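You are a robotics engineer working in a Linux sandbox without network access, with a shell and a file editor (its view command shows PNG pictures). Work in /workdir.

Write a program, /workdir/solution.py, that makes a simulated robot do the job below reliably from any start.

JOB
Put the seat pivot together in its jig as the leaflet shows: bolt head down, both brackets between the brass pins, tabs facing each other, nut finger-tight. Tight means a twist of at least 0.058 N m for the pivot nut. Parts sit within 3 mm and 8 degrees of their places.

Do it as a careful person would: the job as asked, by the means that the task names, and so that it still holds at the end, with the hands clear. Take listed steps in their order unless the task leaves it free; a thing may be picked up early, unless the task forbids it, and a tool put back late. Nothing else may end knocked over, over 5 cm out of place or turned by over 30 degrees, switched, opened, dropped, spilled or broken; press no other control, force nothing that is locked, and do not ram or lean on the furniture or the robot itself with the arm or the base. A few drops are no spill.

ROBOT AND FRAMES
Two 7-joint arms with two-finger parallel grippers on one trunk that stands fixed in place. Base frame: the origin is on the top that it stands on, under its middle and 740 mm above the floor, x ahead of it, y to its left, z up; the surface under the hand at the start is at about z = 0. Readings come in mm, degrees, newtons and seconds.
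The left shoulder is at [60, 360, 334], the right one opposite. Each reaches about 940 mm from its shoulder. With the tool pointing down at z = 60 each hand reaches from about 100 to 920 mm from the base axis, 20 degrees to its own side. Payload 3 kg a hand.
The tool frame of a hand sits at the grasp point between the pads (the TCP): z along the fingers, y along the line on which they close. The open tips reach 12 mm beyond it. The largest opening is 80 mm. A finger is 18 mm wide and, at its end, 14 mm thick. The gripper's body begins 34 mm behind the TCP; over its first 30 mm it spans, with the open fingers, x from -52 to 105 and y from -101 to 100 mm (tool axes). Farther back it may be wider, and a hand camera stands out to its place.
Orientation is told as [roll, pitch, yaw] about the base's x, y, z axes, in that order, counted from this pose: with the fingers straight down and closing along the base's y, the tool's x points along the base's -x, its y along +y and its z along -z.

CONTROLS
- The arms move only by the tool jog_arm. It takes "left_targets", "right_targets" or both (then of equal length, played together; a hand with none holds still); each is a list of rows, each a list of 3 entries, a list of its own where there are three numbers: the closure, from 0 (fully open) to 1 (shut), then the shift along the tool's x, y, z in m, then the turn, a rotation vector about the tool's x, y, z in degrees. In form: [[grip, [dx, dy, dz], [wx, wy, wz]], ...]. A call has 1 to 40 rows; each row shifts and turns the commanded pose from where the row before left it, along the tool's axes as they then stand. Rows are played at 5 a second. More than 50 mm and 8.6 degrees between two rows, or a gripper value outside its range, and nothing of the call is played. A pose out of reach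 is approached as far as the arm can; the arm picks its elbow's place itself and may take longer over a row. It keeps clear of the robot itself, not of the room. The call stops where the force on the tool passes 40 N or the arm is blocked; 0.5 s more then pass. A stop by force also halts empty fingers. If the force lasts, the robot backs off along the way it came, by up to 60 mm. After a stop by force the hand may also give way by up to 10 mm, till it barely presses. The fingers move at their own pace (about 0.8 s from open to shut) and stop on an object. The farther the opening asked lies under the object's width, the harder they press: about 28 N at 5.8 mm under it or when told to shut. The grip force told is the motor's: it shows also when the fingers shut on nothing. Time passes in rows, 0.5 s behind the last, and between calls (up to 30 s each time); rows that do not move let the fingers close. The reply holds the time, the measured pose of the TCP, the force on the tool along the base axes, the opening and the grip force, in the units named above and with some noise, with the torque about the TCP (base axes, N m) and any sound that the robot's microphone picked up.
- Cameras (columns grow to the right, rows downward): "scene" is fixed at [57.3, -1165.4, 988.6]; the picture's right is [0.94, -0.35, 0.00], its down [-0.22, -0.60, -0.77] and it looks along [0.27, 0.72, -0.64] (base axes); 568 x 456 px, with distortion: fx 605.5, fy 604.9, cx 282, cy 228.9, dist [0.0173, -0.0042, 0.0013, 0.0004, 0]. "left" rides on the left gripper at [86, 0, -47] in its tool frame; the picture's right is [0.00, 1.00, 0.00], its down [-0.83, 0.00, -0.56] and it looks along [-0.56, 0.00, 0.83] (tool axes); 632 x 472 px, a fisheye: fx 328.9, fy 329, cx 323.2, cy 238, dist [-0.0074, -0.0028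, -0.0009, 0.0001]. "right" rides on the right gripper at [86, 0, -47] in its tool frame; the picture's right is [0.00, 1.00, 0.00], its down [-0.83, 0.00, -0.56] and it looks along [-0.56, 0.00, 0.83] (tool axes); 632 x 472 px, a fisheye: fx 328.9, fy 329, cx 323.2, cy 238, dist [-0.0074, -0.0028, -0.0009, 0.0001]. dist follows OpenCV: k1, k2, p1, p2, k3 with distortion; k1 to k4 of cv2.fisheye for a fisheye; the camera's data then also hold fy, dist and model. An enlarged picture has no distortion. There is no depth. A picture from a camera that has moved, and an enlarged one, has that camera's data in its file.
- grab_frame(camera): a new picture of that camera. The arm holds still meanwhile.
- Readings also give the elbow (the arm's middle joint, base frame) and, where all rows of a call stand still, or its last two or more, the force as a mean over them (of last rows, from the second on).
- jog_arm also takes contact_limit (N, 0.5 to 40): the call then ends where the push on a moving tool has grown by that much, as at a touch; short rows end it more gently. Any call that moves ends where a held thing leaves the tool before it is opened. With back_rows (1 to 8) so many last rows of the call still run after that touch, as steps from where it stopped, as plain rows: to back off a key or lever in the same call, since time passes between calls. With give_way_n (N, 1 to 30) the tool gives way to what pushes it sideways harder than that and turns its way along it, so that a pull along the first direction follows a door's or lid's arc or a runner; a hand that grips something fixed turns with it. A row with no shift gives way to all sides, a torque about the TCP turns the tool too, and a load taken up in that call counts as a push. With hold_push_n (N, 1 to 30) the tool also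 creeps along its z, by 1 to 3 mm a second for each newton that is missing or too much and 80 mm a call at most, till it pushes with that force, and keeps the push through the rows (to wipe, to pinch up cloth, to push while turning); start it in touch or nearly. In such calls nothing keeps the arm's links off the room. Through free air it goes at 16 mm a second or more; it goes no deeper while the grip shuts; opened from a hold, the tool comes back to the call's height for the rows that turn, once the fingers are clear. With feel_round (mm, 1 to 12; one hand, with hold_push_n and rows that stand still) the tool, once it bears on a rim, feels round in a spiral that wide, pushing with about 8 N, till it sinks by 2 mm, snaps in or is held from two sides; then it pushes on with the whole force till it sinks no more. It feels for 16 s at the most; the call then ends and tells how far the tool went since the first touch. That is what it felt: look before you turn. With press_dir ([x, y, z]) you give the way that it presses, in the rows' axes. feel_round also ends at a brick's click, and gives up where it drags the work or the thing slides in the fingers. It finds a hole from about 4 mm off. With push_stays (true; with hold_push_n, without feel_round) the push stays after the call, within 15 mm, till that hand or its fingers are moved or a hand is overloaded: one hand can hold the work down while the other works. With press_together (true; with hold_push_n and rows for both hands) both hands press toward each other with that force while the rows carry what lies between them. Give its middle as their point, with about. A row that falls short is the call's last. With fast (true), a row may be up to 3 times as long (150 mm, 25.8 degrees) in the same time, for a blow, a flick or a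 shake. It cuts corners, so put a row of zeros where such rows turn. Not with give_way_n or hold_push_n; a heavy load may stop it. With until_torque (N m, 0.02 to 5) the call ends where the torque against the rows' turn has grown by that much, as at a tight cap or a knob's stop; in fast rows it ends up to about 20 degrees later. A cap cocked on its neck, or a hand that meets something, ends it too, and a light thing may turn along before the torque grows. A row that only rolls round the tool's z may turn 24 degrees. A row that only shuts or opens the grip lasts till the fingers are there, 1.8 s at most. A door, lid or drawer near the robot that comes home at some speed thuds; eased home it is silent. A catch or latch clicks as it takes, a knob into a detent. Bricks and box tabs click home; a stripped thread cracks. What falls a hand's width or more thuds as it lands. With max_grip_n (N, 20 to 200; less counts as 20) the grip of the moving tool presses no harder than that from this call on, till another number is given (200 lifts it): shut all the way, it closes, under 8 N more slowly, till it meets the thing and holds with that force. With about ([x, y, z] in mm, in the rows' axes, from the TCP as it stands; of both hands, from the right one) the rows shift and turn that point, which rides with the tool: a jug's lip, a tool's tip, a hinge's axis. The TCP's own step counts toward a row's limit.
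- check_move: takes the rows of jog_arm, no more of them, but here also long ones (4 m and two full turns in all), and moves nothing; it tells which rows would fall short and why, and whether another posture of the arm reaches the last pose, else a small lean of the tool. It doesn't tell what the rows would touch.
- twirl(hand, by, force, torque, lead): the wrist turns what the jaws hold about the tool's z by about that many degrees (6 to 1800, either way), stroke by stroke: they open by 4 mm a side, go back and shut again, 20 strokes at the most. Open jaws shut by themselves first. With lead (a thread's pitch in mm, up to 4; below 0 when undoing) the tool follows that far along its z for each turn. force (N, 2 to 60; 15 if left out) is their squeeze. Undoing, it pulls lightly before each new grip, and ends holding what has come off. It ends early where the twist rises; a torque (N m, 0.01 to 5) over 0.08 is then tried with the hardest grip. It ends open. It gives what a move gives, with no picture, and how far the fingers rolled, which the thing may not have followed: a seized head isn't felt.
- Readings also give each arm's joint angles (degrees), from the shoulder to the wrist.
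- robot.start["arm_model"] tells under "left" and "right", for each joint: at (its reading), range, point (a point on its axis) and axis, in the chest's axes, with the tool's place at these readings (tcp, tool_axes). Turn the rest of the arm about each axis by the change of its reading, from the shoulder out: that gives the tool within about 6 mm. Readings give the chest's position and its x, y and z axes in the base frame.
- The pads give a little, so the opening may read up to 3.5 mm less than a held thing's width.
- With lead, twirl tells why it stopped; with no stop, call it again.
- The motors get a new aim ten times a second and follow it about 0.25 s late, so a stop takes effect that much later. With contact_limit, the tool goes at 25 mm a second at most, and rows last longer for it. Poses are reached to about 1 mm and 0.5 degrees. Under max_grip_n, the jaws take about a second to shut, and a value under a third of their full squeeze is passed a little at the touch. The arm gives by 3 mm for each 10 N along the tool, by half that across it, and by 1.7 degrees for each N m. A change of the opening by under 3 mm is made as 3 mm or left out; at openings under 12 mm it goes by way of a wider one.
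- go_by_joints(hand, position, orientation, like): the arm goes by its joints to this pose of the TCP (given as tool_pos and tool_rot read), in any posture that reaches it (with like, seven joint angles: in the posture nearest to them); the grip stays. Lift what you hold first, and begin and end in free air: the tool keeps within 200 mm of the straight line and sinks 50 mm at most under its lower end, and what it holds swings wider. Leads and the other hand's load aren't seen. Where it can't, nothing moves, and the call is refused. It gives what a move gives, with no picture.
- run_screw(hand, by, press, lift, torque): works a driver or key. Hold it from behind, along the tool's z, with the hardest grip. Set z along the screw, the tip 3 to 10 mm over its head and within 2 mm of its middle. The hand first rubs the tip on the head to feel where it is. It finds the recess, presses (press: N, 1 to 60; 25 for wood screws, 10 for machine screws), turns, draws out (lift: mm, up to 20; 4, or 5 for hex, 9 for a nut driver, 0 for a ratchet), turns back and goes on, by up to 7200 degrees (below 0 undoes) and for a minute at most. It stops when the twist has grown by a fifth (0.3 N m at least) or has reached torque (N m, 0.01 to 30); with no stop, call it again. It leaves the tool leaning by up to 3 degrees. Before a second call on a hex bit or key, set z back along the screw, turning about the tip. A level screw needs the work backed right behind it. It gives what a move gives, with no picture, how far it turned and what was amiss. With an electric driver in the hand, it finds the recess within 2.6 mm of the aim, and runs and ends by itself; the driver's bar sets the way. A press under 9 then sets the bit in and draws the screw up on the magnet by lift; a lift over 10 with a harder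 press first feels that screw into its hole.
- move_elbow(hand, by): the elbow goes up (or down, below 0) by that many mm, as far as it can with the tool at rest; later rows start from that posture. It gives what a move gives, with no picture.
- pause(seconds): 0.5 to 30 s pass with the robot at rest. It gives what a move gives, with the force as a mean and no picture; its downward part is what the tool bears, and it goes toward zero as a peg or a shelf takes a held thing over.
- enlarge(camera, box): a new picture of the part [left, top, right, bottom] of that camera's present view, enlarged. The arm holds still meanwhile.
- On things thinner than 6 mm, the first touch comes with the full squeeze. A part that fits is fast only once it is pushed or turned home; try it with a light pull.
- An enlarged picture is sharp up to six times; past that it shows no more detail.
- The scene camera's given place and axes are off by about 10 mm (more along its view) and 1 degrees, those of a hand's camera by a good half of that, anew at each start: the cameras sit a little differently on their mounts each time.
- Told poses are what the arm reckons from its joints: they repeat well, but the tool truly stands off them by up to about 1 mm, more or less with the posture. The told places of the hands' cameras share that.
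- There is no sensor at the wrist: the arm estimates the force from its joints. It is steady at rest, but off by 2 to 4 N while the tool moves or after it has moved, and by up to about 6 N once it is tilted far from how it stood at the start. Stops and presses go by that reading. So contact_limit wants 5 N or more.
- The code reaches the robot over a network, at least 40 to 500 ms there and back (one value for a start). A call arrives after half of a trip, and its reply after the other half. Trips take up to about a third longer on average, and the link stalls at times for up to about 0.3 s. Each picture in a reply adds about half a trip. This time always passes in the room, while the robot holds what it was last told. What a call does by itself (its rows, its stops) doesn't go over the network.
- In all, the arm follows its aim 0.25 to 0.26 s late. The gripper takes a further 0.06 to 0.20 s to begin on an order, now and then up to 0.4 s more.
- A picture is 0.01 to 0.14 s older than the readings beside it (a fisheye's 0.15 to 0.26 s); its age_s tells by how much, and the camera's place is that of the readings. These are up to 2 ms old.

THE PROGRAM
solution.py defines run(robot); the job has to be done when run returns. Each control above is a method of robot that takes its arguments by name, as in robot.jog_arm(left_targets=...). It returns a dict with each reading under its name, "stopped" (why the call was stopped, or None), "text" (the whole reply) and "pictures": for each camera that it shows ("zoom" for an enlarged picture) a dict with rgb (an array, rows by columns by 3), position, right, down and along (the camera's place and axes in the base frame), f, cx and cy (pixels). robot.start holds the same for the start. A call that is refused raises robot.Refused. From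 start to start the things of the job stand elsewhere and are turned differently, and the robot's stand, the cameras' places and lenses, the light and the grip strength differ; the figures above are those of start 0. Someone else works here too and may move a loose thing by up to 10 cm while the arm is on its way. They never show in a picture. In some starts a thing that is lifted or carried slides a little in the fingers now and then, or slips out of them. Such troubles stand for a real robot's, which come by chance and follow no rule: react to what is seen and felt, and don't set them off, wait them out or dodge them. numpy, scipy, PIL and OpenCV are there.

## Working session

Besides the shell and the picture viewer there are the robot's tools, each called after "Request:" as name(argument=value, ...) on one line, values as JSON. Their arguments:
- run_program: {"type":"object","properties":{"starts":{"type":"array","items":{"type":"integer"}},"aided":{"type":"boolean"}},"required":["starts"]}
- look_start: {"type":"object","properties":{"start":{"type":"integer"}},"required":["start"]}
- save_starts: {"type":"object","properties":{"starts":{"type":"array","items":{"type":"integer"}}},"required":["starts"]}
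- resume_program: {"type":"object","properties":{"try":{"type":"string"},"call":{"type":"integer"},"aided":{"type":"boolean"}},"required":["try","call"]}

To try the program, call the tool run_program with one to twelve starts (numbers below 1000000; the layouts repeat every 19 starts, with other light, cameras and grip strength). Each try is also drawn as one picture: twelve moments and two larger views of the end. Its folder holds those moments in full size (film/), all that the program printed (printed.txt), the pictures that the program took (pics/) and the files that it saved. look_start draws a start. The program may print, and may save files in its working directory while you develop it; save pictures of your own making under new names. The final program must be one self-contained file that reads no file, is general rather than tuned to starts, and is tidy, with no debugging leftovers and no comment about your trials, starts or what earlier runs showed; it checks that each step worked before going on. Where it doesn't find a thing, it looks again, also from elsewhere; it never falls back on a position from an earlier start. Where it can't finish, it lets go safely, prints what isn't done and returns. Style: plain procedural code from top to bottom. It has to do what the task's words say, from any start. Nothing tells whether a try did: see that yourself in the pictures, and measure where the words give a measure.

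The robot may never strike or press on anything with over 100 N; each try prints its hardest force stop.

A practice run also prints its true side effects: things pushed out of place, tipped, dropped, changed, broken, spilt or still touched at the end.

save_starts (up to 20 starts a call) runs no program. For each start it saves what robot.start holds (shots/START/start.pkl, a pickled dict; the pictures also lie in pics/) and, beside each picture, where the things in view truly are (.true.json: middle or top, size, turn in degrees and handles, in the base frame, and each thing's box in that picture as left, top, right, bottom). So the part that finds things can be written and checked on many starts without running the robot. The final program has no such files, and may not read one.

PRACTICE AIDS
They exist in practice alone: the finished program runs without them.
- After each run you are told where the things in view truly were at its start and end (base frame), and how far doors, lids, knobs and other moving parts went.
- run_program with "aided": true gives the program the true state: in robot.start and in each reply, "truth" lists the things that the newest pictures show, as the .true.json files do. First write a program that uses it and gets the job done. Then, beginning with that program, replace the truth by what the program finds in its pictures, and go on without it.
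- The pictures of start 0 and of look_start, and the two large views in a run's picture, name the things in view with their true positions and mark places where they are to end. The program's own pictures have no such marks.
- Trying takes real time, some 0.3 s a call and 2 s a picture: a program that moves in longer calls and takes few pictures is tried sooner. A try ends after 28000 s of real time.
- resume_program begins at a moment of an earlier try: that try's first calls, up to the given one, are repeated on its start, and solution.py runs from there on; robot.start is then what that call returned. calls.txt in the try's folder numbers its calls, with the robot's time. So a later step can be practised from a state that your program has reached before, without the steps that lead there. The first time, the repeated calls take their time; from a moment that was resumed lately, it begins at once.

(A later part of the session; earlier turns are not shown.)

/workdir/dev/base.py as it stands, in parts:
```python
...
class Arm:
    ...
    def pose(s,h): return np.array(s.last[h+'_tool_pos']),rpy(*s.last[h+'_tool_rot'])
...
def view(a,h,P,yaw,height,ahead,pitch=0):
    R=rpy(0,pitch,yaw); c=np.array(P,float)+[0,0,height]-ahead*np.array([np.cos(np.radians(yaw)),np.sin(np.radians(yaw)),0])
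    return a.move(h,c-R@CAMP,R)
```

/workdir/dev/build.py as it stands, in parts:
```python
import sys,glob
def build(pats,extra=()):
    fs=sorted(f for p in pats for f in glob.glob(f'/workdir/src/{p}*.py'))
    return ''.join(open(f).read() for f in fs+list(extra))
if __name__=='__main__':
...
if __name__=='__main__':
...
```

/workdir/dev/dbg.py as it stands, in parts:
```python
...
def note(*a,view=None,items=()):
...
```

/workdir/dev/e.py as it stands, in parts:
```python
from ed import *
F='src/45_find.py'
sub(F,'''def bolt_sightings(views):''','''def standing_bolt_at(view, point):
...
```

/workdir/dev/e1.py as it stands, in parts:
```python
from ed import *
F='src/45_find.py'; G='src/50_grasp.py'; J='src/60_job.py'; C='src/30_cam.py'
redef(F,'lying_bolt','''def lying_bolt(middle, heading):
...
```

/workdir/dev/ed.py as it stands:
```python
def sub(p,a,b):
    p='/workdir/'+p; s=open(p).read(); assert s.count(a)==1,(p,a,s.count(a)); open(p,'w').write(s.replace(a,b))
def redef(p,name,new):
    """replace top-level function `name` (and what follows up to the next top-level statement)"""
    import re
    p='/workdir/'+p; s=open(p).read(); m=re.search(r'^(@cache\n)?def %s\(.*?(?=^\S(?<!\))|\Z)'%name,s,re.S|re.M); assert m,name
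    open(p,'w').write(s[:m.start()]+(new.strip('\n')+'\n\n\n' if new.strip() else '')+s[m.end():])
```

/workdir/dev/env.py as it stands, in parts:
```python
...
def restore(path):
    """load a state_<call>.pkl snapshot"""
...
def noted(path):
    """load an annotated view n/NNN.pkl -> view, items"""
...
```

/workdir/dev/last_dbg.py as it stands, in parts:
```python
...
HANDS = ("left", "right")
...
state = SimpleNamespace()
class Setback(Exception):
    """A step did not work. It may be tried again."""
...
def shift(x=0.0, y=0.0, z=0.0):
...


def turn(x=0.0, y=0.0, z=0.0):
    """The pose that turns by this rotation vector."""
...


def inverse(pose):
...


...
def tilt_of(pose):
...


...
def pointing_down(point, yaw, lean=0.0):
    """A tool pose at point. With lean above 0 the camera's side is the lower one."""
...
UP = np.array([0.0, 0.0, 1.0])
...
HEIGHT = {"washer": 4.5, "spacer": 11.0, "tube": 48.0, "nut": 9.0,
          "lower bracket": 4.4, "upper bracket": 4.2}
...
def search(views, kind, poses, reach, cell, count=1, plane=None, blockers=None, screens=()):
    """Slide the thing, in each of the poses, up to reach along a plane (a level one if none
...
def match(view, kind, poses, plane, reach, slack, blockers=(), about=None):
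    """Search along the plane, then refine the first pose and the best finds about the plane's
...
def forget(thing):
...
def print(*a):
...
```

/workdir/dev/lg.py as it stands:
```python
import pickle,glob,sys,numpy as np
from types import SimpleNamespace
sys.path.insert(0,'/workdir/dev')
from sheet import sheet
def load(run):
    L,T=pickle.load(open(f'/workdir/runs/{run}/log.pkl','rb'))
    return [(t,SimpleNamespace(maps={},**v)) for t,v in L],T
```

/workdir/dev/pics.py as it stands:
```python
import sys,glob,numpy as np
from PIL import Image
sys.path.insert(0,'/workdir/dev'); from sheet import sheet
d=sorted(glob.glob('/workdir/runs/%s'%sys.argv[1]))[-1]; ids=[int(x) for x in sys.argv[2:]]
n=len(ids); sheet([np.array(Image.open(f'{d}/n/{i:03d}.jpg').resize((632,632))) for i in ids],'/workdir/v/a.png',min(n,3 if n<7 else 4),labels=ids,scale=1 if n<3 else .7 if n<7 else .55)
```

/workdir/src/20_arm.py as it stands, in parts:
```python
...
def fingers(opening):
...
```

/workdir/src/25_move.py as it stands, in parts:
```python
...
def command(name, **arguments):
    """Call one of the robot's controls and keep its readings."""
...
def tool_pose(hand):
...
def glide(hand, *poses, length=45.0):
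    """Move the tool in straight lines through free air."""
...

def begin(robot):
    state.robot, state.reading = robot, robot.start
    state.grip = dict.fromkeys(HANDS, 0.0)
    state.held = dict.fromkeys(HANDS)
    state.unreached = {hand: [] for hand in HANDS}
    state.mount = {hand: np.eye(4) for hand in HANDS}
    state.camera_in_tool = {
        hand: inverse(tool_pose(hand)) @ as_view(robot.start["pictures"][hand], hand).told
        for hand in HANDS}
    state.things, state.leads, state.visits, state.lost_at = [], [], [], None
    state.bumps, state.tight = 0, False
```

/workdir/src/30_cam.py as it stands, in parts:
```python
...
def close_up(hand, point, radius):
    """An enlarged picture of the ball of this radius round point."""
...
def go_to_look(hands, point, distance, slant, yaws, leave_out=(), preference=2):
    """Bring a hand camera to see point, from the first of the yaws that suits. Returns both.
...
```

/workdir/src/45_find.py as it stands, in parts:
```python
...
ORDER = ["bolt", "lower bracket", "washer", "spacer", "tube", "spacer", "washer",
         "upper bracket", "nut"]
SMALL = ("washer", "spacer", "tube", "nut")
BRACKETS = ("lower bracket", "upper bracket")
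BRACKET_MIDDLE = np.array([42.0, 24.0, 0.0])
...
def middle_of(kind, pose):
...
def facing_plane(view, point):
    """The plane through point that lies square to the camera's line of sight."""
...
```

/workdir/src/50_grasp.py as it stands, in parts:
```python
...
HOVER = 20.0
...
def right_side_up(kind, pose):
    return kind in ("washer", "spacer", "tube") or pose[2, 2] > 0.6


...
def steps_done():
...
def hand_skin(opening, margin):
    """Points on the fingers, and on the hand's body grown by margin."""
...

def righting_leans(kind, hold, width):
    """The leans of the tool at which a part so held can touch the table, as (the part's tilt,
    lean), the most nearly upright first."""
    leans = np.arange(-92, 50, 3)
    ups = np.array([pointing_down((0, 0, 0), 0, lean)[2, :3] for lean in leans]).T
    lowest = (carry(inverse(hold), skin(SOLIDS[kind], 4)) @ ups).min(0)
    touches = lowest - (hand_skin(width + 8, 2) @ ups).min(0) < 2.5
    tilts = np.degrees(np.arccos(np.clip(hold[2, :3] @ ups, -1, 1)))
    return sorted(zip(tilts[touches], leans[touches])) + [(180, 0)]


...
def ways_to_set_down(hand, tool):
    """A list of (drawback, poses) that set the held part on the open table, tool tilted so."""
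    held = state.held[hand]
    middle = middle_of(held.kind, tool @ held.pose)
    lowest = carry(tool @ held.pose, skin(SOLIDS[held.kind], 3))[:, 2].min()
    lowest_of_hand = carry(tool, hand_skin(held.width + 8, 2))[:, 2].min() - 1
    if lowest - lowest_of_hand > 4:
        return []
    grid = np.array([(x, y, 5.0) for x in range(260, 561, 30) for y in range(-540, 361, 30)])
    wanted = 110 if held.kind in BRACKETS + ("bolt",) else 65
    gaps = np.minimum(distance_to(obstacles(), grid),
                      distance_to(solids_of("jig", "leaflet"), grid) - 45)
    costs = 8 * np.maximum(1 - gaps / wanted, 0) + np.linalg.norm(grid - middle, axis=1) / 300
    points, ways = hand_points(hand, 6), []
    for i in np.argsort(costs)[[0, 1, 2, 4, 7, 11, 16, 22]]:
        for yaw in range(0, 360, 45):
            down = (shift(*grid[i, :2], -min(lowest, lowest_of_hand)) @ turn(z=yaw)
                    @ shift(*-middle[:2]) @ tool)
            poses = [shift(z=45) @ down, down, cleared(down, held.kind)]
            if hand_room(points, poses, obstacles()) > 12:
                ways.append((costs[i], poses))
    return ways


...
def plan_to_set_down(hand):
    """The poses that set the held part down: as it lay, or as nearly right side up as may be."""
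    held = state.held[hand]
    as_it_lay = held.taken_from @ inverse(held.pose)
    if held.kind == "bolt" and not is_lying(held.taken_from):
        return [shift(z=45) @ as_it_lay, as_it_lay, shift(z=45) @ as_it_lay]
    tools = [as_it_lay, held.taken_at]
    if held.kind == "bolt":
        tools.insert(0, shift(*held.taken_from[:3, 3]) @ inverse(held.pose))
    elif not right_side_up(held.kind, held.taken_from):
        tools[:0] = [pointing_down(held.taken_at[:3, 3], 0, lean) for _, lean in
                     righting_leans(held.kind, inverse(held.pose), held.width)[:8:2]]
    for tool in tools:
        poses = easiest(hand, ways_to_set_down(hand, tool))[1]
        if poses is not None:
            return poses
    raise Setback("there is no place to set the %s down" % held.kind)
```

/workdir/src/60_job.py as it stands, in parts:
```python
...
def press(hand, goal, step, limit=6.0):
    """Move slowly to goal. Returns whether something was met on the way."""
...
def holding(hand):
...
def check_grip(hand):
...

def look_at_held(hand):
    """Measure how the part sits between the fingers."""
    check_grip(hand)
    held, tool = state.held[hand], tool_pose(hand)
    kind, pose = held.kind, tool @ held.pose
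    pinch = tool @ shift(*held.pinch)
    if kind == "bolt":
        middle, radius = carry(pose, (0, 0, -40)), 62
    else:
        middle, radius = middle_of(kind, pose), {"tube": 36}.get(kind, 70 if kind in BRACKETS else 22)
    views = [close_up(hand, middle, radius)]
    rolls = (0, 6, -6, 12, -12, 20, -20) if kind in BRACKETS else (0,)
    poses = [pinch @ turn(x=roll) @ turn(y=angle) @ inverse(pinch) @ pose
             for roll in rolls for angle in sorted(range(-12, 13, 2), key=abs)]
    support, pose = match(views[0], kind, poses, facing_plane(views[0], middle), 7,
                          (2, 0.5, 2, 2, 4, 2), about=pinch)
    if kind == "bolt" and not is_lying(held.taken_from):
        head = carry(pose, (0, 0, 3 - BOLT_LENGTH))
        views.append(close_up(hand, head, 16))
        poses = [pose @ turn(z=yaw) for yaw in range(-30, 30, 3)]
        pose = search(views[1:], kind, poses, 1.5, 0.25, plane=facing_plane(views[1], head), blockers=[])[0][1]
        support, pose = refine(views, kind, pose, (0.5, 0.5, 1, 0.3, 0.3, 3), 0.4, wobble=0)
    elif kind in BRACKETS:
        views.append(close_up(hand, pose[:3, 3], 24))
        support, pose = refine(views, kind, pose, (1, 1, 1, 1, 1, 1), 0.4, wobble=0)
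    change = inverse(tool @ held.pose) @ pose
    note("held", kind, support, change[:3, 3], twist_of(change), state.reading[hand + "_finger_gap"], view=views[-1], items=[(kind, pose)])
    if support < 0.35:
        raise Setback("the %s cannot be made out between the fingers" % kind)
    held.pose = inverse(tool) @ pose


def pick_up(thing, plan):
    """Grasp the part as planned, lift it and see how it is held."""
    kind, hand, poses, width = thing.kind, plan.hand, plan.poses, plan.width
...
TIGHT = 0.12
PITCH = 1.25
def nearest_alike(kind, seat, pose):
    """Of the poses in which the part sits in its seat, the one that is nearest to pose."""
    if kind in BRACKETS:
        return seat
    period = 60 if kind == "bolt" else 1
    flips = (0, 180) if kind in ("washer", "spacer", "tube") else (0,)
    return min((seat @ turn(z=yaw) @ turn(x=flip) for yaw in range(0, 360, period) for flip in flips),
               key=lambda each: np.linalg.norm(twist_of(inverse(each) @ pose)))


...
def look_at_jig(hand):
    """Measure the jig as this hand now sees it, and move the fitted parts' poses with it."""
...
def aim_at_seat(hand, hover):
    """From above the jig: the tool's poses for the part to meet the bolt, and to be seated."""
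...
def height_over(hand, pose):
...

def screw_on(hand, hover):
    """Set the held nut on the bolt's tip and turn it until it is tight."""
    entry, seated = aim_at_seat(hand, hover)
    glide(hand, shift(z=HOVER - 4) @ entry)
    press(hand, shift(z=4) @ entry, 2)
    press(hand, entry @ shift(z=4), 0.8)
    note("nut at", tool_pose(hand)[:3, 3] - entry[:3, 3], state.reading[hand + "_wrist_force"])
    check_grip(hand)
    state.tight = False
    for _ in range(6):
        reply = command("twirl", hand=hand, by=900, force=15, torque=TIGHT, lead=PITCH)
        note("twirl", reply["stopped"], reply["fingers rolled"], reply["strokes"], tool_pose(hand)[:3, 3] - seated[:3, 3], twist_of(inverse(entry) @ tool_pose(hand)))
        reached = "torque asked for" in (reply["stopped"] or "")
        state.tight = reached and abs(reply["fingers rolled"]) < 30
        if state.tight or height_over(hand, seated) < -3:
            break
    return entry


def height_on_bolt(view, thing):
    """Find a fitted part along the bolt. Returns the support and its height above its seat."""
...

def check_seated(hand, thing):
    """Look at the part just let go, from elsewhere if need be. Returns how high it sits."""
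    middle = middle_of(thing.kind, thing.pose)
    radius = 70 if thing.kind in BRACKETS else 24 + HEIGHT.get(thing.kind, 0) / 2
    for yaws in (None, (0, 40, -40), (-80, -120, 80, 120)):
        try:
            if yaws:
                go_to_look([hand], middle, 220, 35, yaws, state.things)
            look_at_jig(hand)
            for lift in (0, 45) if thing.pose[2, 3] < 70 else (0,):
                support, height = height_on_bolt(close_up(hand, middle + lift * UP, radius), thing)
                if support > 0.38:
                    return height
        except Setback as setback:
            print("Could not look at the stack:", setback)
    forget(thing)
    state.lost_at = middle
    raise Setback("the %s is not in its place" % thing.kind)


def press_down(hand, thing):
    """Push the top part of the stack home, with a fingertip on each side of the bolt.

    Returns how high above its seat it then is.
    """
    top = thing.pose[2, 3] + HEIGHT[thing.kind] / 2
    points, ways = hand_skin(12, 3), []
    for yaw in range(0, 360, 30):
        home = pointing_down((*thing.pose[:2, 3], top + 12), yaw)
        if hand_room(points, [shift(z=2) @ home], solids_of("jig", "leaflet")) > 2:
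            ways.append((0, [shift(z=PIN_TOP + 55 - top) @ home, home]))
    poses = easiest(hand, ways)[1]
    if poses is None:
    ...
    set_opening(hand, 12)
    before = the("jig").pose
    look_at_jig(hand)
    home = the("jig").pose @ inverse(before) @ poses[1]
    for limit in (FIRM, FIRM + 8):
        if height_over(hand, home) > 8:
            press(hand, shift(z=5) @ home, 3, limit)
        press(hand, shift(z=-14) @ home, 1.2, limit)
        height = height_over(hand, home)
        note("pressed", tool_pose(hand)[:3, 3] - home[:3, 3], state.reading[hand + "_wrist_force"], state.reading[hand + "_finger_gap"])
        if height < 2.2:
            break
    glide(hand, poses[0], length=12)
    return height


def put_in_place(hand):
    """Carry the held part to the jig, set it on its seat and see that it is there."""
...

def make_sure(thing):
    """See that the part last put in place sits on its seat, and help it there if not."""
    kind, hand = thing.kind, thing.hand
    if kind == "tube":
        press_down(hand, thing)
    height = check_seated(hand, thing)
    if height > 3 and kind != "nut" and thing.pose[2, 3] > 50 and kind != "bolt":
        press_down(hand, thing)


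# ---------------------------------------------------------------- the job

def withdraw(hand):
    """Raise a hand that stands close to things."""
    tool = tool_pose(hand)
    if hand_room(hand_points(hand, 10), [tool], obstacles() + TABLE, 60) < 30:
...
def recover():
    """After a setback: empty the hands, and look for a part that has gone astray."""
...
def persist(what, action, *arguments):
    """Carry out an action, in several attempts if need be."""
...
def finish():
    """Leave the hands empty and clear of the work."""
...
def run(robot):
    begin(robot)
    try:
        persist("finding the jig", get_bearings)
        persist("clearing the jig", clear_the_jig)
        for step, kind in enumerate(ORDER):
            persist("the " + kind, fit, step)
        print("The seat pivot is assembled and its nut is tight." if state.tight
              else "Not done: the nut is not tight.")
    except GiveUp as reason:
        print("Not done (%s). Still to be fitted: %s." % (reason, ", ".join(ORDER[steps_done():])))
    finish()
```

```bash
cd /workdir && awk '/fit washer/{n++} n>=2' runs/039_start39/notes.txt | cut -c1-200 | head -40; grep "washer" runs/039_start39/truth.txt | tail -12; echo; awk '/fit spacer/{n++} n>=2' runs/039_start53/notes.txt | cut -c1-160 | head -10
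```

```text
c315 576s  ===== fit washer cpu 153 real 649
c318 580s [54] small 1 [(np.float64(0.91), 'washer', 0), (np.float64(0.61), 'washer', 0), (0, 'spacer', 0)] [279.53 140.33  19.33]
c322 588s [55] small 2 [(np.float64(0.98), 'washer', 0), (0, 'spacer', 0)] [279.38 139.71  19.27]
c322 588s  grasp cost 2.38
c327 600s [56] before grasp washer 0.60 [-0.19  0.77  0.1 ]
c331 606s  at grasp [0.21 0.02 0.4 ]
c334 610s [57] held washer 0.66 [-0.27  0.22 -0.29] [-0.06  0.13  0.01] 23.00
c334 610s  ===== put left cpu 160 real 682
c339 616s [58] held washer 0.33 [ 1.6   0.16 -2.81] [ -5.24 -14.25  -0.25] 22.70
c339 616s  PRINT Setback with the washer: the washer cannot be made out between the fingers
c341 621s  PRINT Setback with the washer: there is no place to set the washer down
c342 622s  PRINT Setback with the washer: there is no place to set the washer down
c343 624s  PRINT Setback with the washer: there is no place to set the washer down
c344 625s  PRINT Setback with the washer: there is no place to set the washer down
c345 627s  PRINT Setback with the washer: there is no place to set the washer down
c346 628s  PRINT Setback with the washer: there is no place to set the washer down
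c346 628s  PRINT Not done (gave up on the washer). Still to be fitted: washer, upper bracket, nut.
c346 628s  PRINT While clearing the left hand: there is no place to set the washer down
c355 652s  END cpu 162 real 720
c195 leather pivot washer [271, -129, 72] yaw -26 tilt 0
c196 leather pivot washer [270, -130, 23] yaw -25 tilt 0
c333 leather pivot washer [279, 140, 63] yaw -116 tilt 0
c335 leather pivot washer [279, 140, 146] yaw -116 tilt 0
c336 leather pivot washer [273, -134, 146] yaw -153 tilt 76
c337 leather pivot washer [273, -134, 126] yaw -153 tilt 76
c338 leather pivot washer [274, -142, 126] yaw -153 tilt 75
c340 leather pivot washer [274, -141, 126] yaw -153 tilt 75
c341 leather pivot washer [273, -142, 171] yaw -153 tilt 75
c347 leather pivot washer [274, -142, 106] yaw -153 tilt 75
c348 leather pivot washer [101, -165, 12] yaw -169 tilt 87
c349 leather pivot washer [-415, -277, -737] yaw -33 tilt 180

c301 556s  ===== fit spacer cpu 198 real 643
c311 580s [48] small 1 [(np.float64(1.12), 'spacer', 0), (np.float64(0.65), 'nut', 104), (np.float64(0.64), 'nut', 180)] [ 179.65 -322.77    5.37]
c311 580s  grasp cost 8.35
c317 594s [49] before grasp spacer 0.78 [-0.16  0.83  0.05]
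c321 602s  at grasp [ 0.02  0.18 -0.35]
c324 605s [50] held spacer 0.66 [ 1.27  0.05 -0.06] [-0.02 -0.13 -0.33] 16.20
c324 605s  ===== put left cpu 207 real 684
c330 616s [51] held spacer 0.67 [ 1.54 -0.69  0.45] [-0.15  0.01  0.17] 16.20
c331 616s [52] jig 0.73 [ 318.92 -180.06    0.03] -89.96
c332 616s [53] tip 0.56 [ 0.88 -0.19  0.1 ]
```

```bash
cd /workdir && python3 dev/pics.py '039_start39' 57 58; sed -n '334,341p' runs/039_start39/calls.txt; cd dev; cat > t.py <<'E'
from env import *
restore('039_start39/state_334.pkl')
h=state.held['left']; print(h.pose.round(2), h.pinch, tilt_of(tool_pose('left')))
E
python3 t.py
```

```text
334 609.7 s enlarge
335 611.8 s go_by_joints
336 614.0 s go_by_joints
337 614.9 s go_by_joints
338 616.1 s jog_arm
339 616.3 s enlarge
340 618.2 s jog_arm
341 620.9 s jog_arm
[[-0.9  0.2  0.2  0. ]
 [ 0.3  1.   0.   0.1]
 [-0.2  0.1 -1.   4. ]
 [ 0.   0.   0.   1. ]] [-0.  -0.   3.6] 165.1970276858526
```

View /workdir/v/a.png

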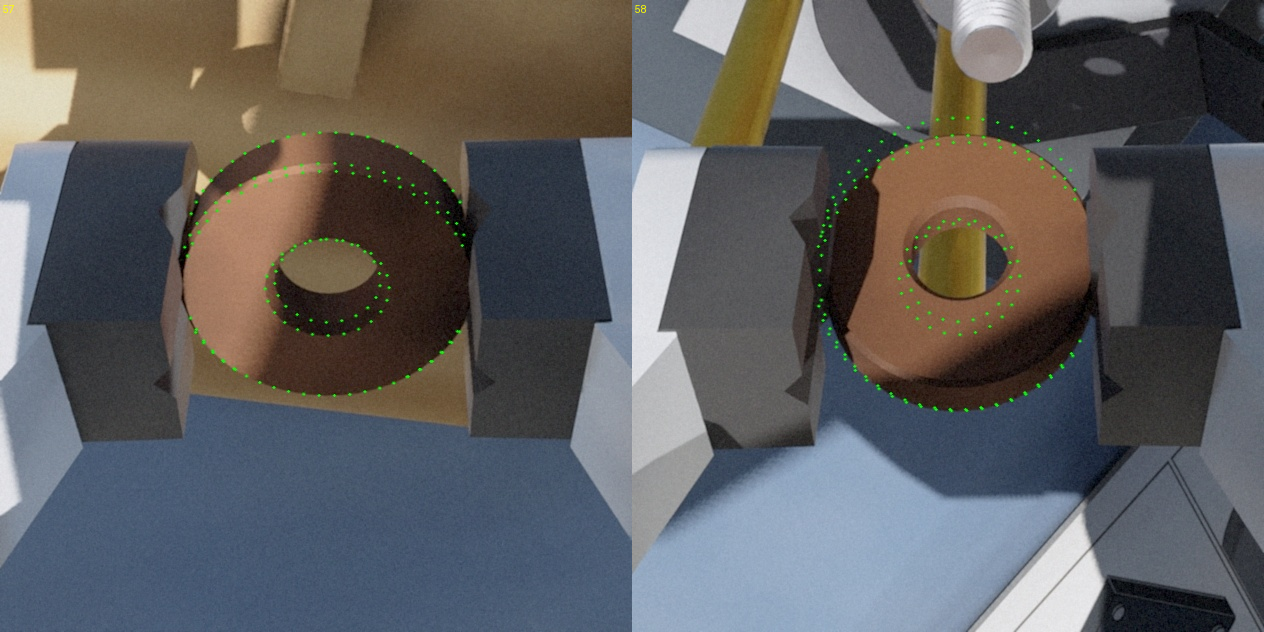

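```bash
cd /workdir/dev && sed -n '/^def search/,$p' ../src/35_vision.py
```

```text
def search(views, kind, poses, reach, cell, count=1, plane=None, blockers=None, screens=()):
    """Slide the thing, in each of the poses, up to reach along a plane (a level one if none
    is given). Returns the best places as (score, pose)."""
    if plane is None:
        plane = shift(*carry(poses[0], EDGES[kind][:, :3].mean(0)))
    to_plane, slide = inverse(plane), int(np.ceil(reach / cell))
    templates = []
    for view in views:
        eye = carry(to_plane, camera_of(view)[:3, 3])
        templates.append([])
        for pose in poses:
            edges = (shown_edges(view, kind, pose, blockers) if blockers is not None else
                     facing(EDGES[kind], carry(inverse(pose), camera_of(view)[:3, 3])))
            edges = moved_edges(to_plane @ pose, edges)
            ends = np.stack([edges[:, :3], edges[:, :3] + 0.1 * edges[:, 3:6]]) - eye
            ends = eye[:2] - ends[..., :2] * eye[2] / ends[..., 2:]
            way = np.arctan2(*(ends[1] - ends[0]).T[::-1]) * 12 / np.pi
            rows = np.c_[np.round(way) % 12, np.round(ends[0] / cell)].astype(int)
            rows = rows[np.sort(np.unique(rows, axis=0, return_index=True)[1])]
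            templates[-1].append(rows[::1 + len(rows) // 130])
    size = max(np.abs(rows[:, 1:]).max(initial=0) for each in templates for rows in each)
    maps = [edge_maps(*plan_of(view, plane, size + slide, cell, screens)) for view in views]
    found = []
    for i, pose in enumerate(poses):
        score = np.zeros((2 * slide + 1,) * 2, np.float32)
        for layers, each in zip(maps, templates):
            for way, x, y in each[i] + (0, size, size):
                score += layers[way, y:y + 2 * slide + 1, x:x + 2 * slide + 1]
        score /= max(1, sum(len(each[i]) for each in templates))
        for _ in range(min(count, 3)):
            y, x = np.unravel_index(score.argmax(), score.shape)
            found.append((float(score[y, x]), plane @ shift(cell * (x - slide), cell * (y - slide))
                          @ to_plane @ pose))
            score[max(0, y - 4):y + 5, max(0, x - 4):x + 5] = -1
    best = []
    for score, pose in sorted(found, key=lambda pair: -pair[0]):
        if all(apart(kind, pose, other) > 3 * cell for _, other in best):
            best.append((score, pose))
            if len(best) == count:
                break
    return best


def apart(kind, one, other):
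    """How far the thing's points lie apart in two poses, at the most."""
    points = EDGES[kind][::25, :3]
    return np.linalg.norm(carry(one, points) - carry(other, points), axis=1).max()


def edge_offsets(view, pixels, normals, sigma):
    """Look for edges across the model's. Returns their offsets, weights and supports."""
    blur = float(np.clip(round(sigma / 2) / 2, 1, 3))
    step = 0.6 * blur
    marks = step * np.arange(-int(3 * sigma / step) - 3, int(3 * sigma / step) + 4)
    sideways = np.c_[-normals[:, 1], normals[:, 0]]
    lines = []
    for side in (-3, -1.5, 0, 1.5, 3):
        at = pixels[:, None] + marks[:, None] * normals[:, None] + side * sideways[:, None]
        at = at.astype(np.float32)
        lines.append(cv2.remap(tone_of(view, blur), at[..., 0], at[..., 1], cv2.INTER_CUBIC,
                               borderMode=cv2.BORDER_REPLICATE))
    profile = np.mean(lines, 0)
    slope = np.linalg.norm(profile[:, 2:] - profile[:, :-2], axis=2) * 2.1
    slant = np.linalg.norm(lines[3] - lines[1], axis=2)[:, 2:-2] * 0.83 * blur
    before, here, after = slope[:, :-2], slope[:, 1:-1], slope[:, 2:]
    peak = (here > before) & (here >= after)
    offset = marks[2:-2] + peak * step / 2 * (before - after) / np.minimum(
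        before - 2 * here + after, -1e-9)
    votes = peak * here ** 2 / (here ** 2 + 0.12 ** 2 + (2.5 * slant) ** 2)
    votes *= np.exp(-offset ** 2 / (2 * sigma ** 2))
    total = votes.sum(1) + 1e-9
    mean = (votes * offset).sum(1) / total
    spread = (votes * (offset - mean[:, None]) ** 2).sum(1) / total
    return mean, total / (total + 0.2) / (1 + spread / (0.5 * sigma) ** 2), votes.max(1)


def nudged(pose, change):
    return pose @ shift(*change[:3]) @ turn(*change[3:6])


def refine(views, kind, pose, slack, start, blockers=(), about=None, mount_play=0.0, rounds=12,
           wobble=0.35):
    """Fit the thing's edges to those in the pictures, from at most about start mm off.

    slack tells how far it may shift along and turn about the axes of the pose about (its
    own if none is given). Several views may each be off by about wobble mm. With mount_play
    the camera's seat on its hand is fitted too. Returns the share of the edges that the
    pictures bear out, and the pose.
    """
    hand = views[0].hand
    mount = state.mount[hand]
    about = pose if about is None else about
    inner = inverse(about) @ pose
    wobble *= len(views) > 1
    prior = np.r_[slack, mount_play * np.array([6, 6, 6, 0.7, 0.7, 0.7]), [wobble] * 2 * len(views)]
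    free = np.flatnonzero(prior)
    x, support = np.zeros(len(prior)), [0.0]
    for done in np.minimum(1, np.arange(rounds) / (rounds - 3)):
        now = nudged(about, x) @ inner
        square, pull, support = np.diag(prior[free] ** -2.0), -x[free] / prior[free] ** 2, []
        for k, view in enumerate(views):
            edges = shown_edges(view, kind, now, list(blockers))
            if len(edges) < 8:
                continue
            seen = moved_edges(inverse(camera_of(view)) @ now, edges)
            scale = view.focal[0] / np.median(seen[:, 2])
            pixels = project(view, seen[:, :3])
            runs = (project(view, seen[:, :3] + 0.01 * seen[:, 3:6]) - pixels) / 0.01 / scale
            normals = unit(runs)[:, ::-1] * (-1, 1)
            rates = normals[:, :, None] * view.focal[0] / seen[:, 2:3, None]
            rates = np.c_[rates[..., 0], -(rates[..., 0] * seen[:, :2]).sum(1) / seen[:, 2]]
            own = rates @ (inverse(camera_of(view)) @ nudged(about, x))[:3, :3]
            slopes = np.zeros((len(edges), len(prior)))
            slopes[:, :3] = rates @ (inverse(camera_of(view)) @ about)[:3, :3]
            slopes[:, 3:6] = np.radians(np.cross(carry(inner, edges[:, :3]), own))
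            slopes[:, 6:12] = -np.c_[rates, np.radians(np.cross(seen[:, :3], rates))]
            slopes[:, 12 + 2 * k:14 + 2 * k] = scale * normals
            finest = max(1.0, 0.13 * scale)
            sigma = max(finest, start * scale) ** (1 - done) * finest ** done
            offsets, weights, votes = edge_offsets(
                view, pixels + scale * x[12 + 2 * k:14 + 2 * k], normals, sigma)
            weights *= np.minimum(1, (runs ** 2).sum(1) * 4) / sigma ** 2
            square += slopes[:, free].T @ (weights[:, None] * slopes[:, free])
            pull += slopes[:, free].T @ (weights * offsets)
            support += list(votes)
        x[free] += np.linalg.solve(square, pull)
        state.mount[hand] = nudged(mount, x[6:12])
    return float(np.sum(support) / (len(support) + 10)), nudged(about, x) @ inner


def cell_for(view, point):
    return max(0.45, 2.2 * np.linalg.norm(camera_of(view)[:3, 3] - point) / view.focal[0])


def match(view, kind, poses, plane, reach, slack, blockers=(), about=None):
    """Search along the plane, then refine the first pose and the best finds about the plane's
    origin, or the pose about. Returns the best (support, pose)."""
    cell = cell_for(view, plane[:3, 3])
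    guesses = [poses[0]] + [pose for _, pose in search([view], kind, poses, reach, cell, 3, plane,
                                                       list(blockers))]
    about = shift(*plane[:3, 3]) if about is None else about
    fits = [refine([view], kind, guess, slack, 1.5 * cell, blockers,
                   guess @ inverse(poses[0]) @ about) for guess in guesses]
    return max(fits, key=lambda fit: fit[0] + 0.02 * (fit is fits[0]))
```

```bash
cd /workdir/dev && cat > p.py <<'E'
from ed import *
sub('src/45_find.py','SMALL = ("washer", "spacer", "tube", "nut")\n','RINGS = ("washer", "spacer", "tube")\nSMALL = RINGS + ("nut",)\n')
sub('src/50_grasp.py','kind in ("washer", "spacer", "tube") or','kind in RINGS or')
sub('src/60_job.py','if kind in ("washer", "spacer", "tube") else','if kind in RINGS else')
sub('src/50_grasp.py','''    touches = lowest - (hand_skin(width + 8, 2) @ ups).min(0) < 2.5
    tilts = np.degrees(np.arccos(np.clip(hold[2, :3] @ ups, -1, 1)))
''','''    touches = lowest - (hand_skin(width + 8, 2) @ ups).min(0) < may_fall(kind) - 1.5
    tilts = np.degrees(np.arccos(np.clip(hold[2, :3] @ ups, -1, 1)))
    if kind in RINGS:
        tilts = np.minimum(tilts, 180 - tilts)
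''')
sub('src/50_grasp.py','''def righting_leans(''','''def may_fall(kind):
    """From how high above the table a part may be let go."""
    return 12.0 if kind == "washer" else 4.0


def righting_leans(''')
sub('src/50_grasp.py','lowest - lowest_of_hand > 4:','lowest - lowest_of_hand > may_fall(held.kind):')
sub('src/50_grasp.py','''    elif not right_side_up(held.kind, held.taken_from):
        tools[:0] = [pointing_down(held.taken_at[:3, 3], 0, lean) for _, lean in
                     righting_leans(held.kind, inverse(held.pose), held.width)[:8:2]]
''','''    else:
        rank = int(right_side_up(held.kind, held.taken_from))
        tools[rank:rank] = [pointing_down(held.taken_at[:3, 3], 0, lean) for _, lean in
                            righting_leans(held.kind, inverse(held.pose), held.width)[:8:2]]
''')
sub('src/60_job.py','''    rolls = (0, 6, -6, 12, -12, 20, -20) if kind in BRACKETS else (0,)
    poses = [pinch @ turn(x=roll) @ turn(y=angle) @ inverse(pinch) @ pose
             for roll in rolls for angle in sorted(range(-12, 13, 2), key=abs)]
    support, pose = match(views[0], kind, poses, facing_plane(views[0], middle), 7,
                          (2, 0.5, 2, 2, 4, 2), about=pinch)
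''','''    support, pose = held_at(views[0], kind, pose, pinch)
''')
sub('src/60_job.py','''def look_at_held(''','''def held_at(view, kind, pose, pinch):
    """The fit of a held part, which may have swung about the pinch: (support, pose)."""
    rolls = (0, 6, -6, 12, -12, 20, -20) if kind in BRACKETS else (0,)
    swing = 180 if kind == "nut" else 90 if kind in RINGS else 50
    fits = []
    for angles in (range(-12, 13, 2), range(-swing, swing, 5)):
        poses = [pinch @ turn(x=roll) @ turn(y=angle) @ inverse(pinch) @ pose
                 for roll in rolls for angle in sorted(angles, key=abs)]
        fits.append(match(view, kind, poses, facing_plane(view, view.target), 7,
                          (2, 0.5, 2, 2, 4, 2), about=pinch))
        if fits[0][0] > 0.58:
            break
    return fits[-1] if fits[-1][0] > max(0.45, fits[0][0] + 0.1) else fits[0]


def look_at_held(''')
sub('src/60_job.py','''    held.pose = inverse(tool) @ pose

''','''    held.pose = inverse(tool) @ pose
    if tilt_of(change) > 25:
        raise Setback("the %s has swung round between the fingers" % kind)

''')
E
python3 p.py; cat > t.py <<'E'
from env import *
v,items=noted('039_start39/n/058.pkl'); restore('039_start39/state_334.pkl')
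held=state.held['left']; tool=v.tool; pose=tool@held.pose
t=time.time(); s,p=held_at(v,'washer',pose,tool@shift(*held.pinch)); print(s,tilt_of(p),p[:3,3],time.time()-t)
held.pose=inverse(tool)@p
print(righting_leans('washer',inverse(held.pose),24)[:5])
po=plan_to_set_down('left'); print(tilt_of(po[1]),tilt_of(po[1]@held.pose),(po[1]@held.pose)[:3,3])
restore('039_start39/state_334.pkl'); held=state.held['left'];po=plan_to_set_down('left'); print(tilt_of(po[1]),tilt_of(po[1]@held.pose),(po[1]@held.pose)[:3,3])
E
python3 t.py
```

```text
0.48842304944992065 78.39582644215119 [ 272.8 -138.4  128.9] 0.5102813243865967
[(np.float64(40.29560149082398), np.int64(-53)), (np.float64(43.29559806964711), np.int64(-50)), (np.float64(46.29559500900406), np.int64(-47)), (np.float64(49.29559224034849), np.int64(-44)), (np.float64(52.29558971057171), np.int64(-41))]
126.99999999999999 40.29560149082408 [290.  300.   17.2]
165.3009960746048 8.537736462515939e-07 [410.   60.   11.3]
```

```bash
cd /workdir && sed -i 's/max(0.45, fits\[0\]\[0\] + 0.1)/max(0.4, fits[0][0] + 0.08)/' src/60_job.py && python3 dev/build.py 0,1,2,3,4,5,6 dev/dbg.py && echo 039_start39/state_334.pkl > resume.txt; ls exp.py 2>/dev/null
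```

```text
dups ['EDGES', 'SOLIDS']
```

Request:
resume_program(try="039_start39", call=334, aided=true)

```text
start 39: the program ran to its end; ended at 943 s after 118 calls; force stops 0; side effects: none; picture: runs/040_start39/film.png
truly, at the start (base frame, mm): pivot bolt middle [345.0, 169.0, 58.0], turned -116.0 degrees; lower hinge bracket middle [246.0, -337.0, 36.0], turned -107.0 degrees; leather pivot washer middle [303.0, 189.0, 18.0], turned -116.0 degrees; pivot spacer middle [241.0, 311.0, 6.0], turned 7.0 degrees; pivot tube middle [144.0, -134.0, 24.0], turned -67.0 degrees; pivot spacer middle [186.0, -79.0, 6.0], turned -89.0 degrees; leather pivot washer middle [280.0, 140.0, 18.0], turned -116.0 degrees; upper hinge bracket middle [190.0, -561.0, 4.0], turned 49.0 degrees; leaflet middle [488.0, -266.0, 133.0], turned -92.0 degrees
truly, at the end (base frame, mm): pivot bolt middle [270.0, -130.0, 61.0], turned 147.0 degrees; lower hinge bracket middle [308.0, -162.0, 32.0], turned -89.0 degrees; leather pivot washer middle [270.0, -130.0, 23.0], turned -25.0 degrees; pivot tube middle [270.0, -130.0, 60.0], turned -146.0 degrees; pivot spacer middle [270.0, -130.0, 89.0], turned -155.0 degrees; leather pivot washer middle [270.0, -130.0, 97.0], turned -164.0 degrees; upper hinge bracket middle [307.0, -164.0, 88.0], turned -92.0 degrees; pivot nut middle [270.0, -130.0, 108.0], turned 22.0 degrees
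```

```bash
cd /workdir; cut -c1-150 runs/040_start39/notes.txt | grep -v "jig\|tip\|went to\|depth" | head -24; grep "washer" runs/040_start39/truth.txt | sed -n 3,9p
```

```text
c334 610s  ===== put left cpu 1 real 459
c339 616s [0] held washer 0.67 [ 0.33  0.66 -3.79] [-0.06 -1.02 -0.3 ] 23.00
c347 625s [3] held washer 0.64 [-0.05  0.13 -0.13] [ 0.27 -0.24 -0.22] 23.00
c349 629s  seated 0.00 [ 0.16 -0.75  0.88] [-1.3, 1.1, 5.7]
c353 633s [5] on bolt washer 0.68 1.71 [-0.21  0.15] 0.49
c353 633s  ===== fit upper bracket cpu 3 real 493
c366 658s [6] upper bracket [0.65, 0.81, 0.52, 0.55] [ 198.45 -610.92   10.51] 16.87
c366 658s  grasp cost 5.89
c375 706s [7] before grasp upper bracket 0.77 [-0.32 -0.59 -0.17]
c379 712s  at grasp [ 0.66 -0.17 -0.04]
c383 716s [8] held upper bracket 0.68 [-0.72 -0.61  0.04] [-0.48 -0.33 -0.31] 19.90
c383 716s  ===== put right cpu 65 real 605
c392 732s [9] held upper bracket 0.63 [0.93 0.54 0.16] [-0.04 -0.14  0.07] 19.90
c401 742s [12] held upper bracket 0.58 [ 0.33 -0.13 -0.08] [-0.11  0.12  0.02] 19.90
c403 746s  seated -0.00 [ 0.68 -0.27  0.73] [-1.6, 1.7, -0.3]
c407 749s [14] on bolt upper bracket 0.78 1.96 [ 0.65 -1.07] 9.59
c407 749s  ===== fit nut cpu 69 real 656
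c419 774s [15] small 1 [(np.float64(1.1), 'nut', 0), (np.float64(1.08), 'nut', 0), (np.float64(0.55), 'nut', 180)] [ 187.05 -136.      4.61]
c419 774s  grasp cost 0.27
c423 779s [16] before grasp nut 0.72 [-0.08  0.27  0.21]
c427 785s  at grasp [-0.21 -0.42 -0.28]
c430 789s [17] held nut 0.66 [ 0.24  0.72 -0.02] [-0.05 -0.18  0.09] 12.00
c430 789s  ===== put left cpu 73 real 688
c435 795s [18] held nut 0.67 [ 0.13 -0.96  0.07] [-0.02  0.11  0.14] 12.00
c336 leather pivot washer [271, -131, 148] yaw -162 tilt 1
c337 leather pivot washer [271, -131, 128] yaw -162 tilt 1
c338 leather pivot washer [271, -138, 128] yaw -162 tilt 1
c342 leather pivot washer [270, -131, 129] yaw -162 tilt 0
c343 leather pivot washer [270, -131, 121] yaw -162 tilt 0
c344 leather pivot washer [270, -130, 117] yaw -162 tilt 0
c345 leather pivot washer [270, -130, 114] yaw -162 tilt 0
```

```bash
cd /workdir && python3 - <<'E'
import glob,re,collections
import numpy as np
H=collections.defaultdict(list)
for f in sorted(glob.glob('runs/0[34]*/notes.txt')+glob.glob('runs/028*/notes.txt')):
    for l in open(f):
        m=re.search(r'on bolt ([a-z ]+) ([\d.]+) (-?[\d.]+)',l)
        if m and float(m[2])>0.38: H[m[1]].append((float(m[3]),float(m[2]),f[5:-10]))
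for k,v in H.items():
    h=np.array([x[0] for x in v]); print(k,len(h),np.percentile(h,[0,10,50,90,100]).round(1),'min support',min(x[1] for x in v),[x for x in v if x[0]>2.8])
E
grep -h "twirl" runs/036_*/notes.txt runs/039_*/notes.txt | cut -c1-150 | sed 's/the twist at the wrist//' | tail -12; grep -h "pressed" runs/036_*/notes.txt | cut -c1-100
```

```text
bolt 36 [0.2 0.3 0.5 0.9 1.1] min support 0.56 []
lower bracket 26 [-0.5 -0.4 -0.2  0.2 17.1] min support 0.41 [(17.12, 0.41, '028_start1')]
washer 48 [0.6 1.2 1.7 2.6 2.7] min support 0.56 []
spacer 48 [-1.2 -0.2  0.2  0.6  1.3] min support 0.59 []
tube 26 [-0.6 -0.3  0.3  0.5  0.6] min support 0.53 []
upper bracket 21 [-1.8  0.8  1.5  2.   2. ] min support 0.58 []
nut 21 [0.8 0.8 1.  1.3 1.6] min support 0.57 []
c497 887s  twirl None 900.00 7 [0.94 0.28 0.5 ] [-0.05  1.39  0.66]
c498 901s  twirl  rose to the torque asked for 38.00 2 [ 0.74 -0.02 -0.2 ] [ -0.03   1.55 -18.53]
c499 913s  twirl  rose to the torque asked for 2.00 2 [ 0.64  0.08 -0.4 ] [ -0.04   1.52 -11.93]
c525 962s  twirl None 900.00 6 [ 0.23 -0.6   3.41] [  -0.28    0.16 -179.73]
c526 1018s  twirl None 900.00 6 [0.33 0.1  0.31] [  -0.43   -0.34 -178.52]
c527 1032s  twirl  rose to the torque asked for 28.00 2 [0.43 0.2  0.31] [  0.97   0.16 159.68]
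c457 813s  twirl None 900.00 6 [ 1.35 -0.4   3.48] [   1.29   -0.15 -179.19]
c458 870s  twirl None 900.00 6 [0.05 0.2  0.08] [   1.28   -0.15 -178.79]
c459 884s  twirl  rose to the torque asked for 28.00 2 [ 0.25  0.   -0.12] [ -1.59  -0.18 159.9 ]
c454 858s  twirl None 900.00 6 [ 1.09 -0.8   3.61] [   1.58   -0.15 -179.73]
c455 918s  twirl None 900.00 6 [ 1.99 -0.6   0.61] [   1.1     0.47 -179.53]
c456 933s  twirl  rose to the torque asked for 28.00 2 [ 2.09 -0.3   0.31] [ -1.07  -0.37 157.36]
c348 645s  pressed [ 1.89 -1.66  0.41] [-5.0, 5.1, 28.5] 12.90
c417 832s  pressed [0.83 0.58 0.8 ] [-0.6, 0.4, 0.5] 11.60
c278 499s  pressed [ 0.19 -1.15  1.03] [-1.6, -0.6, 3.1] 12.00
c320 585s  pressed [-0.47 -0.28  0.34] [-0.4, 0.9, 2.1] 12.20
c295 457s  pressed [ 2.16 -1.58  1.31] [0.0, -0.9, 1.6] 11.90
c312 493s  pressed [-0.41 -0.19  0.89] [-0.4, -0.2, 0.1] 12.20
c288 482s  pressed [0.17 1.32 0.88] [0.3, -0.4, 1.3] 11.80
c283 520s  pressed [ 0.62 -0.5   0.55] [2.6, -1.1, 3.2] 12.00
```

```bash
cd /workdir/dev && cat > p.py <<'E'
from ed import *
redef('src/60_job.py','screw_on','''def tighten(hand, seated):
    """Turn the nut between the fingers. Returns whether it ran home and is tight."""
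    rolled = 0
    for _ in range(5):
        reply = command("twirl", hand=hand, by=900, force=15, torque=TIGHT, lead=PITCH)
        note("twirl", reply["stopped"], reply["fingers rolled"], reply["strokes"], tool_pose(hand)[:3, 3] - seated[:3, 3])
        rolled += abs(reply["fingers rolled"])
        if "torque asked for" in (reply["stopped"] or "") and abs(reply["fingers rolled"]) < 30:
            return rolled > 900
        if height_over(hand, seated) < -3:
            break
    return False


def screw_on(hand, hover):
    """Set the held nut on the bolt's tip and turn it until it is tight; else take it off again."""
    entry, seated = aim_at_seat(hand, hover)
    glide(hand, shift(z=HOVER - 4) @ entry)
    press(hand, shift(z=4) @ entry, 2)
    press(hand, entry @ shift(z=4), 0.8)
    note("nut at", tool_pose(hand)[:3, 3] - entry[:3, 3], state.reading[hand + "_wrist_force"])
    check_grip(hand)
    if tighten(hand, seated):
        return entry
    for _ in range(3):
        reply = command("twirl", hand=hand, by=-1200, force=15, lead=-PITCH)
        note("undo", reply["text"][:400], tool_pose(hand)[:3, 3] - seated[:3, 3], state.reading[hand + "_finger_gap"])
        if holding(hand):
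            break
    raise Setback("the nut did not run home")
''')
redef('src/60_job.py','check_seated','''def is_seated(hand, thing):
    """Look whether the part just let go sits on its seat, also from elsewhere if it seems not to."""
    middle, seen = middle_of(thing.kind, thing.pose), False
    radius = 70 if thing.kind in BRACKETS else 24 + HEIGHT.get(thing.kind, 0) / 2
    for yaws in (None, (0, 40, -40), (-80, -120, 80, 120)):
        try:
            if yaws:
                go_to_look([hand], middle, 220, 35, yaws, state.things)
            look_at_jig(hand)
            for lift in (0, 45) if thing.pose[2, 3] < 70 else (0,):
                support, height = height_on_bolt(close_up(hand, middle + lift * UP, radius), thing)
                if support > 0.38 and height < 3.5:
                    return True
                seen = seen or support > 0.45
        except Setback as setback:
            print("Could not look at the stack:", setback)
    if seen and thing.kind != "bolt":
        return False
    forget(thing)
    state.lost_at = middle
    raise Setback("the %s is not in its place" % thing.kind)
''')
redef('src/60_job.py','make_sure','''def make_sure(thing):
    """See that the part last put in place sits on its seat, and help it there if not."""
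    kind, hand = thing.kind, thing.hand
    if kind == "tube":
        press_down(hand, thing)
    if is_seated(hand, thing):
        return
    if thing.pose[2, 3] < 50:
        print("The %s sits high, out of the fingertips' reach; the tube will push it home" % kind)
        return
    if kind != "nut":
        press_down(hand, thing)
    if kind == "nut" or not is_seated(hand, thing):
        raise Setback("the %s sits too high" % kind)
''')
sub('src/60_job.py','''    """Push the top part of the stack home, with a fingertip on each side of the bolt.

    Returns how high above its seat it then is.
    """''','''    """Push the top part of the stack home, with a fingertip on each side of the bolt."""''')
sub('src/60_job.py','''        height = height_over(hand, home)
        note("pressed"''','''        note("pressed"''')
sub('src/60_job.py','''        if height < 2.2:
            break
    glide(hand, poses[0], length=12)
    return height
''','''        if height_over(hand, home) < 2.2:
            break
    glide(hand, poses[0], length=12)
''')
sub('src/60_job.py','''        print("The seat pivot is assembled and its nut is tight." if state.tight
              else "Not done: the nut is not tight.")
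    except GiveUp as reason:
        print("Not done (%s). Still to be fitted: %s." % (reason, ", ".join(ORDER[steps_done():])))
''','''            done += 1
        print("The seat pivot is assembled and its nut is tight.")
    except GiveUp as reason:
        print("Not done (%s). Still to be fitted: %s." % (reason, ", ".join(ORDER[done:])))
''')
sub('src/60_job.py','''    begin(robot)
    try:''','''    begin(robot)
    done = 0
    try:''')
sub('src/60_job.py','''        for step, kind in enumerate(ORDER):
            persist("the " + kind, fit, step)
''','''        for kind in ORDER:
            persist("the " + kind, fit, done)
''')
sub('src/25_move.py','state.bumps, state.tight = 0, False','state.bumps = 0')
E
python3 p.py; cd ..; python3 dev/build.py 0,1,2,3,4,5,6 dev/dbg.py; grep "===== put" runs/039_start47/notes.txt | tail -1
cat > exp.py <<'E'
_tighten=tighten; FIRST=[1]
def tighten(hand,seated):
    if FIRST:
        FIRST.pop(); r=command("twirl",hand=hand,by=700,force=15,torque=TIGHT,lead=PITCH); note('fake jam',r['text'][:200]); return False
    return _tighten(hand,seated)
h=[h for h in HANDS if state.held[h] is not None][0]
try: put_in_place(h)
except Setback as e: print(e); recover()
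persist('nut',fit,8); finish()
E
```

```text
dups ['EDGES', 'SOLIDS']
c446 751s  ===== put left cpu 202 real 828
```

```bash
cd /workdir && echo 039_start47/state_446.pkl > resume.txt
```

```text
(no output)
```

Request:
resume_program(try="039_start47", call=446, aided=true)

```text
start 47: the program ran to its end; ended at 1031 s after 55 calls; force stops 0; side effects: none; picture: runs/041_start47/film.png
truly, at the start (base frame, mm): pivot bolt middle [267.0, 292.0, 58.0], turned -69.0 degrees; lower hinge bracket middle [276.0, -300.0, 36.0], turned -110.0 degrees; leather pivot washer middle [225.0, 275.0, 18.0], turned -69.0 degrees; pivot spacer middle [447.0, -45.0, 6.0], turned -77.0 degrees; pivot tube middle [283.0, -64.0, 34.0], turned -60.0 degrees; pivot spacer middle [449.0, 75.0, 6.0], turned -135.0 degrees; leather pivot washer middle [245.0, 224.0, 18.0], turned -69.0 degrees; upper hinge bracket middle [216.0, -498.0, 7.0], turned 112.0 degrees; pivot nut middle [367.0, 27.0, 5.0], turned -98.0 degrees; leaflet middle [586.0, -138.0, 133.0], turned -93.0 degrees; hardware board middle [276.0, 215.0, 15.0], turned -69.0 degrees
truly, at the end (base frame, mm): pivot bolt middle [320.0, -80.0, 61.0], turned -153.0 degrees; lower hinge bracket middle [358.0, -112.0, 32.0], turned -89.0 degrees; leather pivot washer middle [320.0, -80.0, 23.0], turned -4.0 degrees; pivot spacer middle [320.0, -80.0, 30.0], turned 0.0 degrees; pivot tube middle [320.0, -80.0, 60.0], turned -93.0 degrees; pivot spacer middle [320.0, -80.0, 89.0], turned -79.0 degrees; leather pivot washer middle [320.0, -80.0, 97.0], turned -145.0 degrees; upper hinge bracket middle [357.0, -113.0, 88.0], turned -91.0 degrees; pivot nut middle [320.0, -80.0, 108.0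], turned -40.0 degrees
```

```bash
cd /workdir && rm exp.py; grep -v "jig\|tip\|went to\|depth" runs/041_start47/notes.txt | cut -c1-330 | head -40
```

```text
c446 751s  ===== put left cpu 1 real 620
c451 757s [0] held nut 0.63 [-0.48 -0.28 -0.31] [-0.18 -0.31  0.36] 12.50
c456 764s  nut at [ 0.12 -0.06 -0.75] [-0.8, -0.4, 1.8]
c457 802s  fake jam clock: 802.0
left_tool_pos: [321.9, -80.7, 122.3]
left_tool_rot: [-0.2, -0.8, 169.3]
left_wrist_force: [0.6, 0.0, -1.5]
left_mean force: [0.6, 0.02, -1.49]
left_wrist_torque: [-0.03, 0.14, 0.15]
left_
c458 849s  undo clock: 849.4
left_tool_pos: [322.4, -80.4, 130.1]
left_tool_rot: [0.5, 0.9, 39.3]
left_wrist_force: [0.3, 0.6, 0.4]
left_wrist_torque: [0.0, 0.13, 0.18]
left_finger_gap: 12.7
left_finger_force: 15.9
left_joint angles: [49.9, 13.8, 8.9, 134.8, -2.2, 32.0, 99.7]
left_elbow: [150.0, 234.1, 622.0]
right_tool_pos: [-313.4, -652.3, 399.5]
right_tool_rot: [0.0, 0.2, -121.9]
right_wrist_force: [2.1, 0.2,  [ 1.62 -0.32 11.89] 12.70
c458 849s  PRINT the nut did not run home
c463 861s  set down [-0.44 -0.08 -0.16] [439.59 179.94   4.34] 0.20 179.84
c465 864s  ===== fit nut cpu 2 real 1013
c468 866s [3] small 1 [(np.float64(1.23), 'nut', 0), (np.float64(1.2), 'nut', 0), (np.float64(0.62), 'spacer', 0)] [440.45 180.41   4.87]
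c468 866s  grasp cost 0.34
c472 872s [4] before grasp nut 0.70 [-0.65 -0.53  0.17]
c476 878s  at grasp [-0.62 -0.34  0.04]
c479 881s [5] held nut 0.66 [-0.26 -0.35 -0.81] [0.   0.03 0.17] 12.50
c479 881s  ===== put left cpu 4 real 1032
c484 889s [6] held nut 0.65 [ 0.68 -0.08  0.15] [-0.03 -0.16  0.05] 12.50
c489 896s  nut at [ 0.12 -0.57 -0.61] [-0.5, 0.5, 2.0]
c490 945s  twirl None 900.00 6 [ 1.24 -0.53  2.95]
c491 1002s  twirl None 900.00 7 [ 0.54  0.27 -0.05]
c492 1015s  twirl the twist at the wrist rose to the torque asked for 28.00 2 [ 0.04  0.37 -0.15]
c496 1018s [10] on bolt nut 0.61 0.83 [0.33 0.46] 0.32
c501 1030s  END cpu 7 real 1485
```

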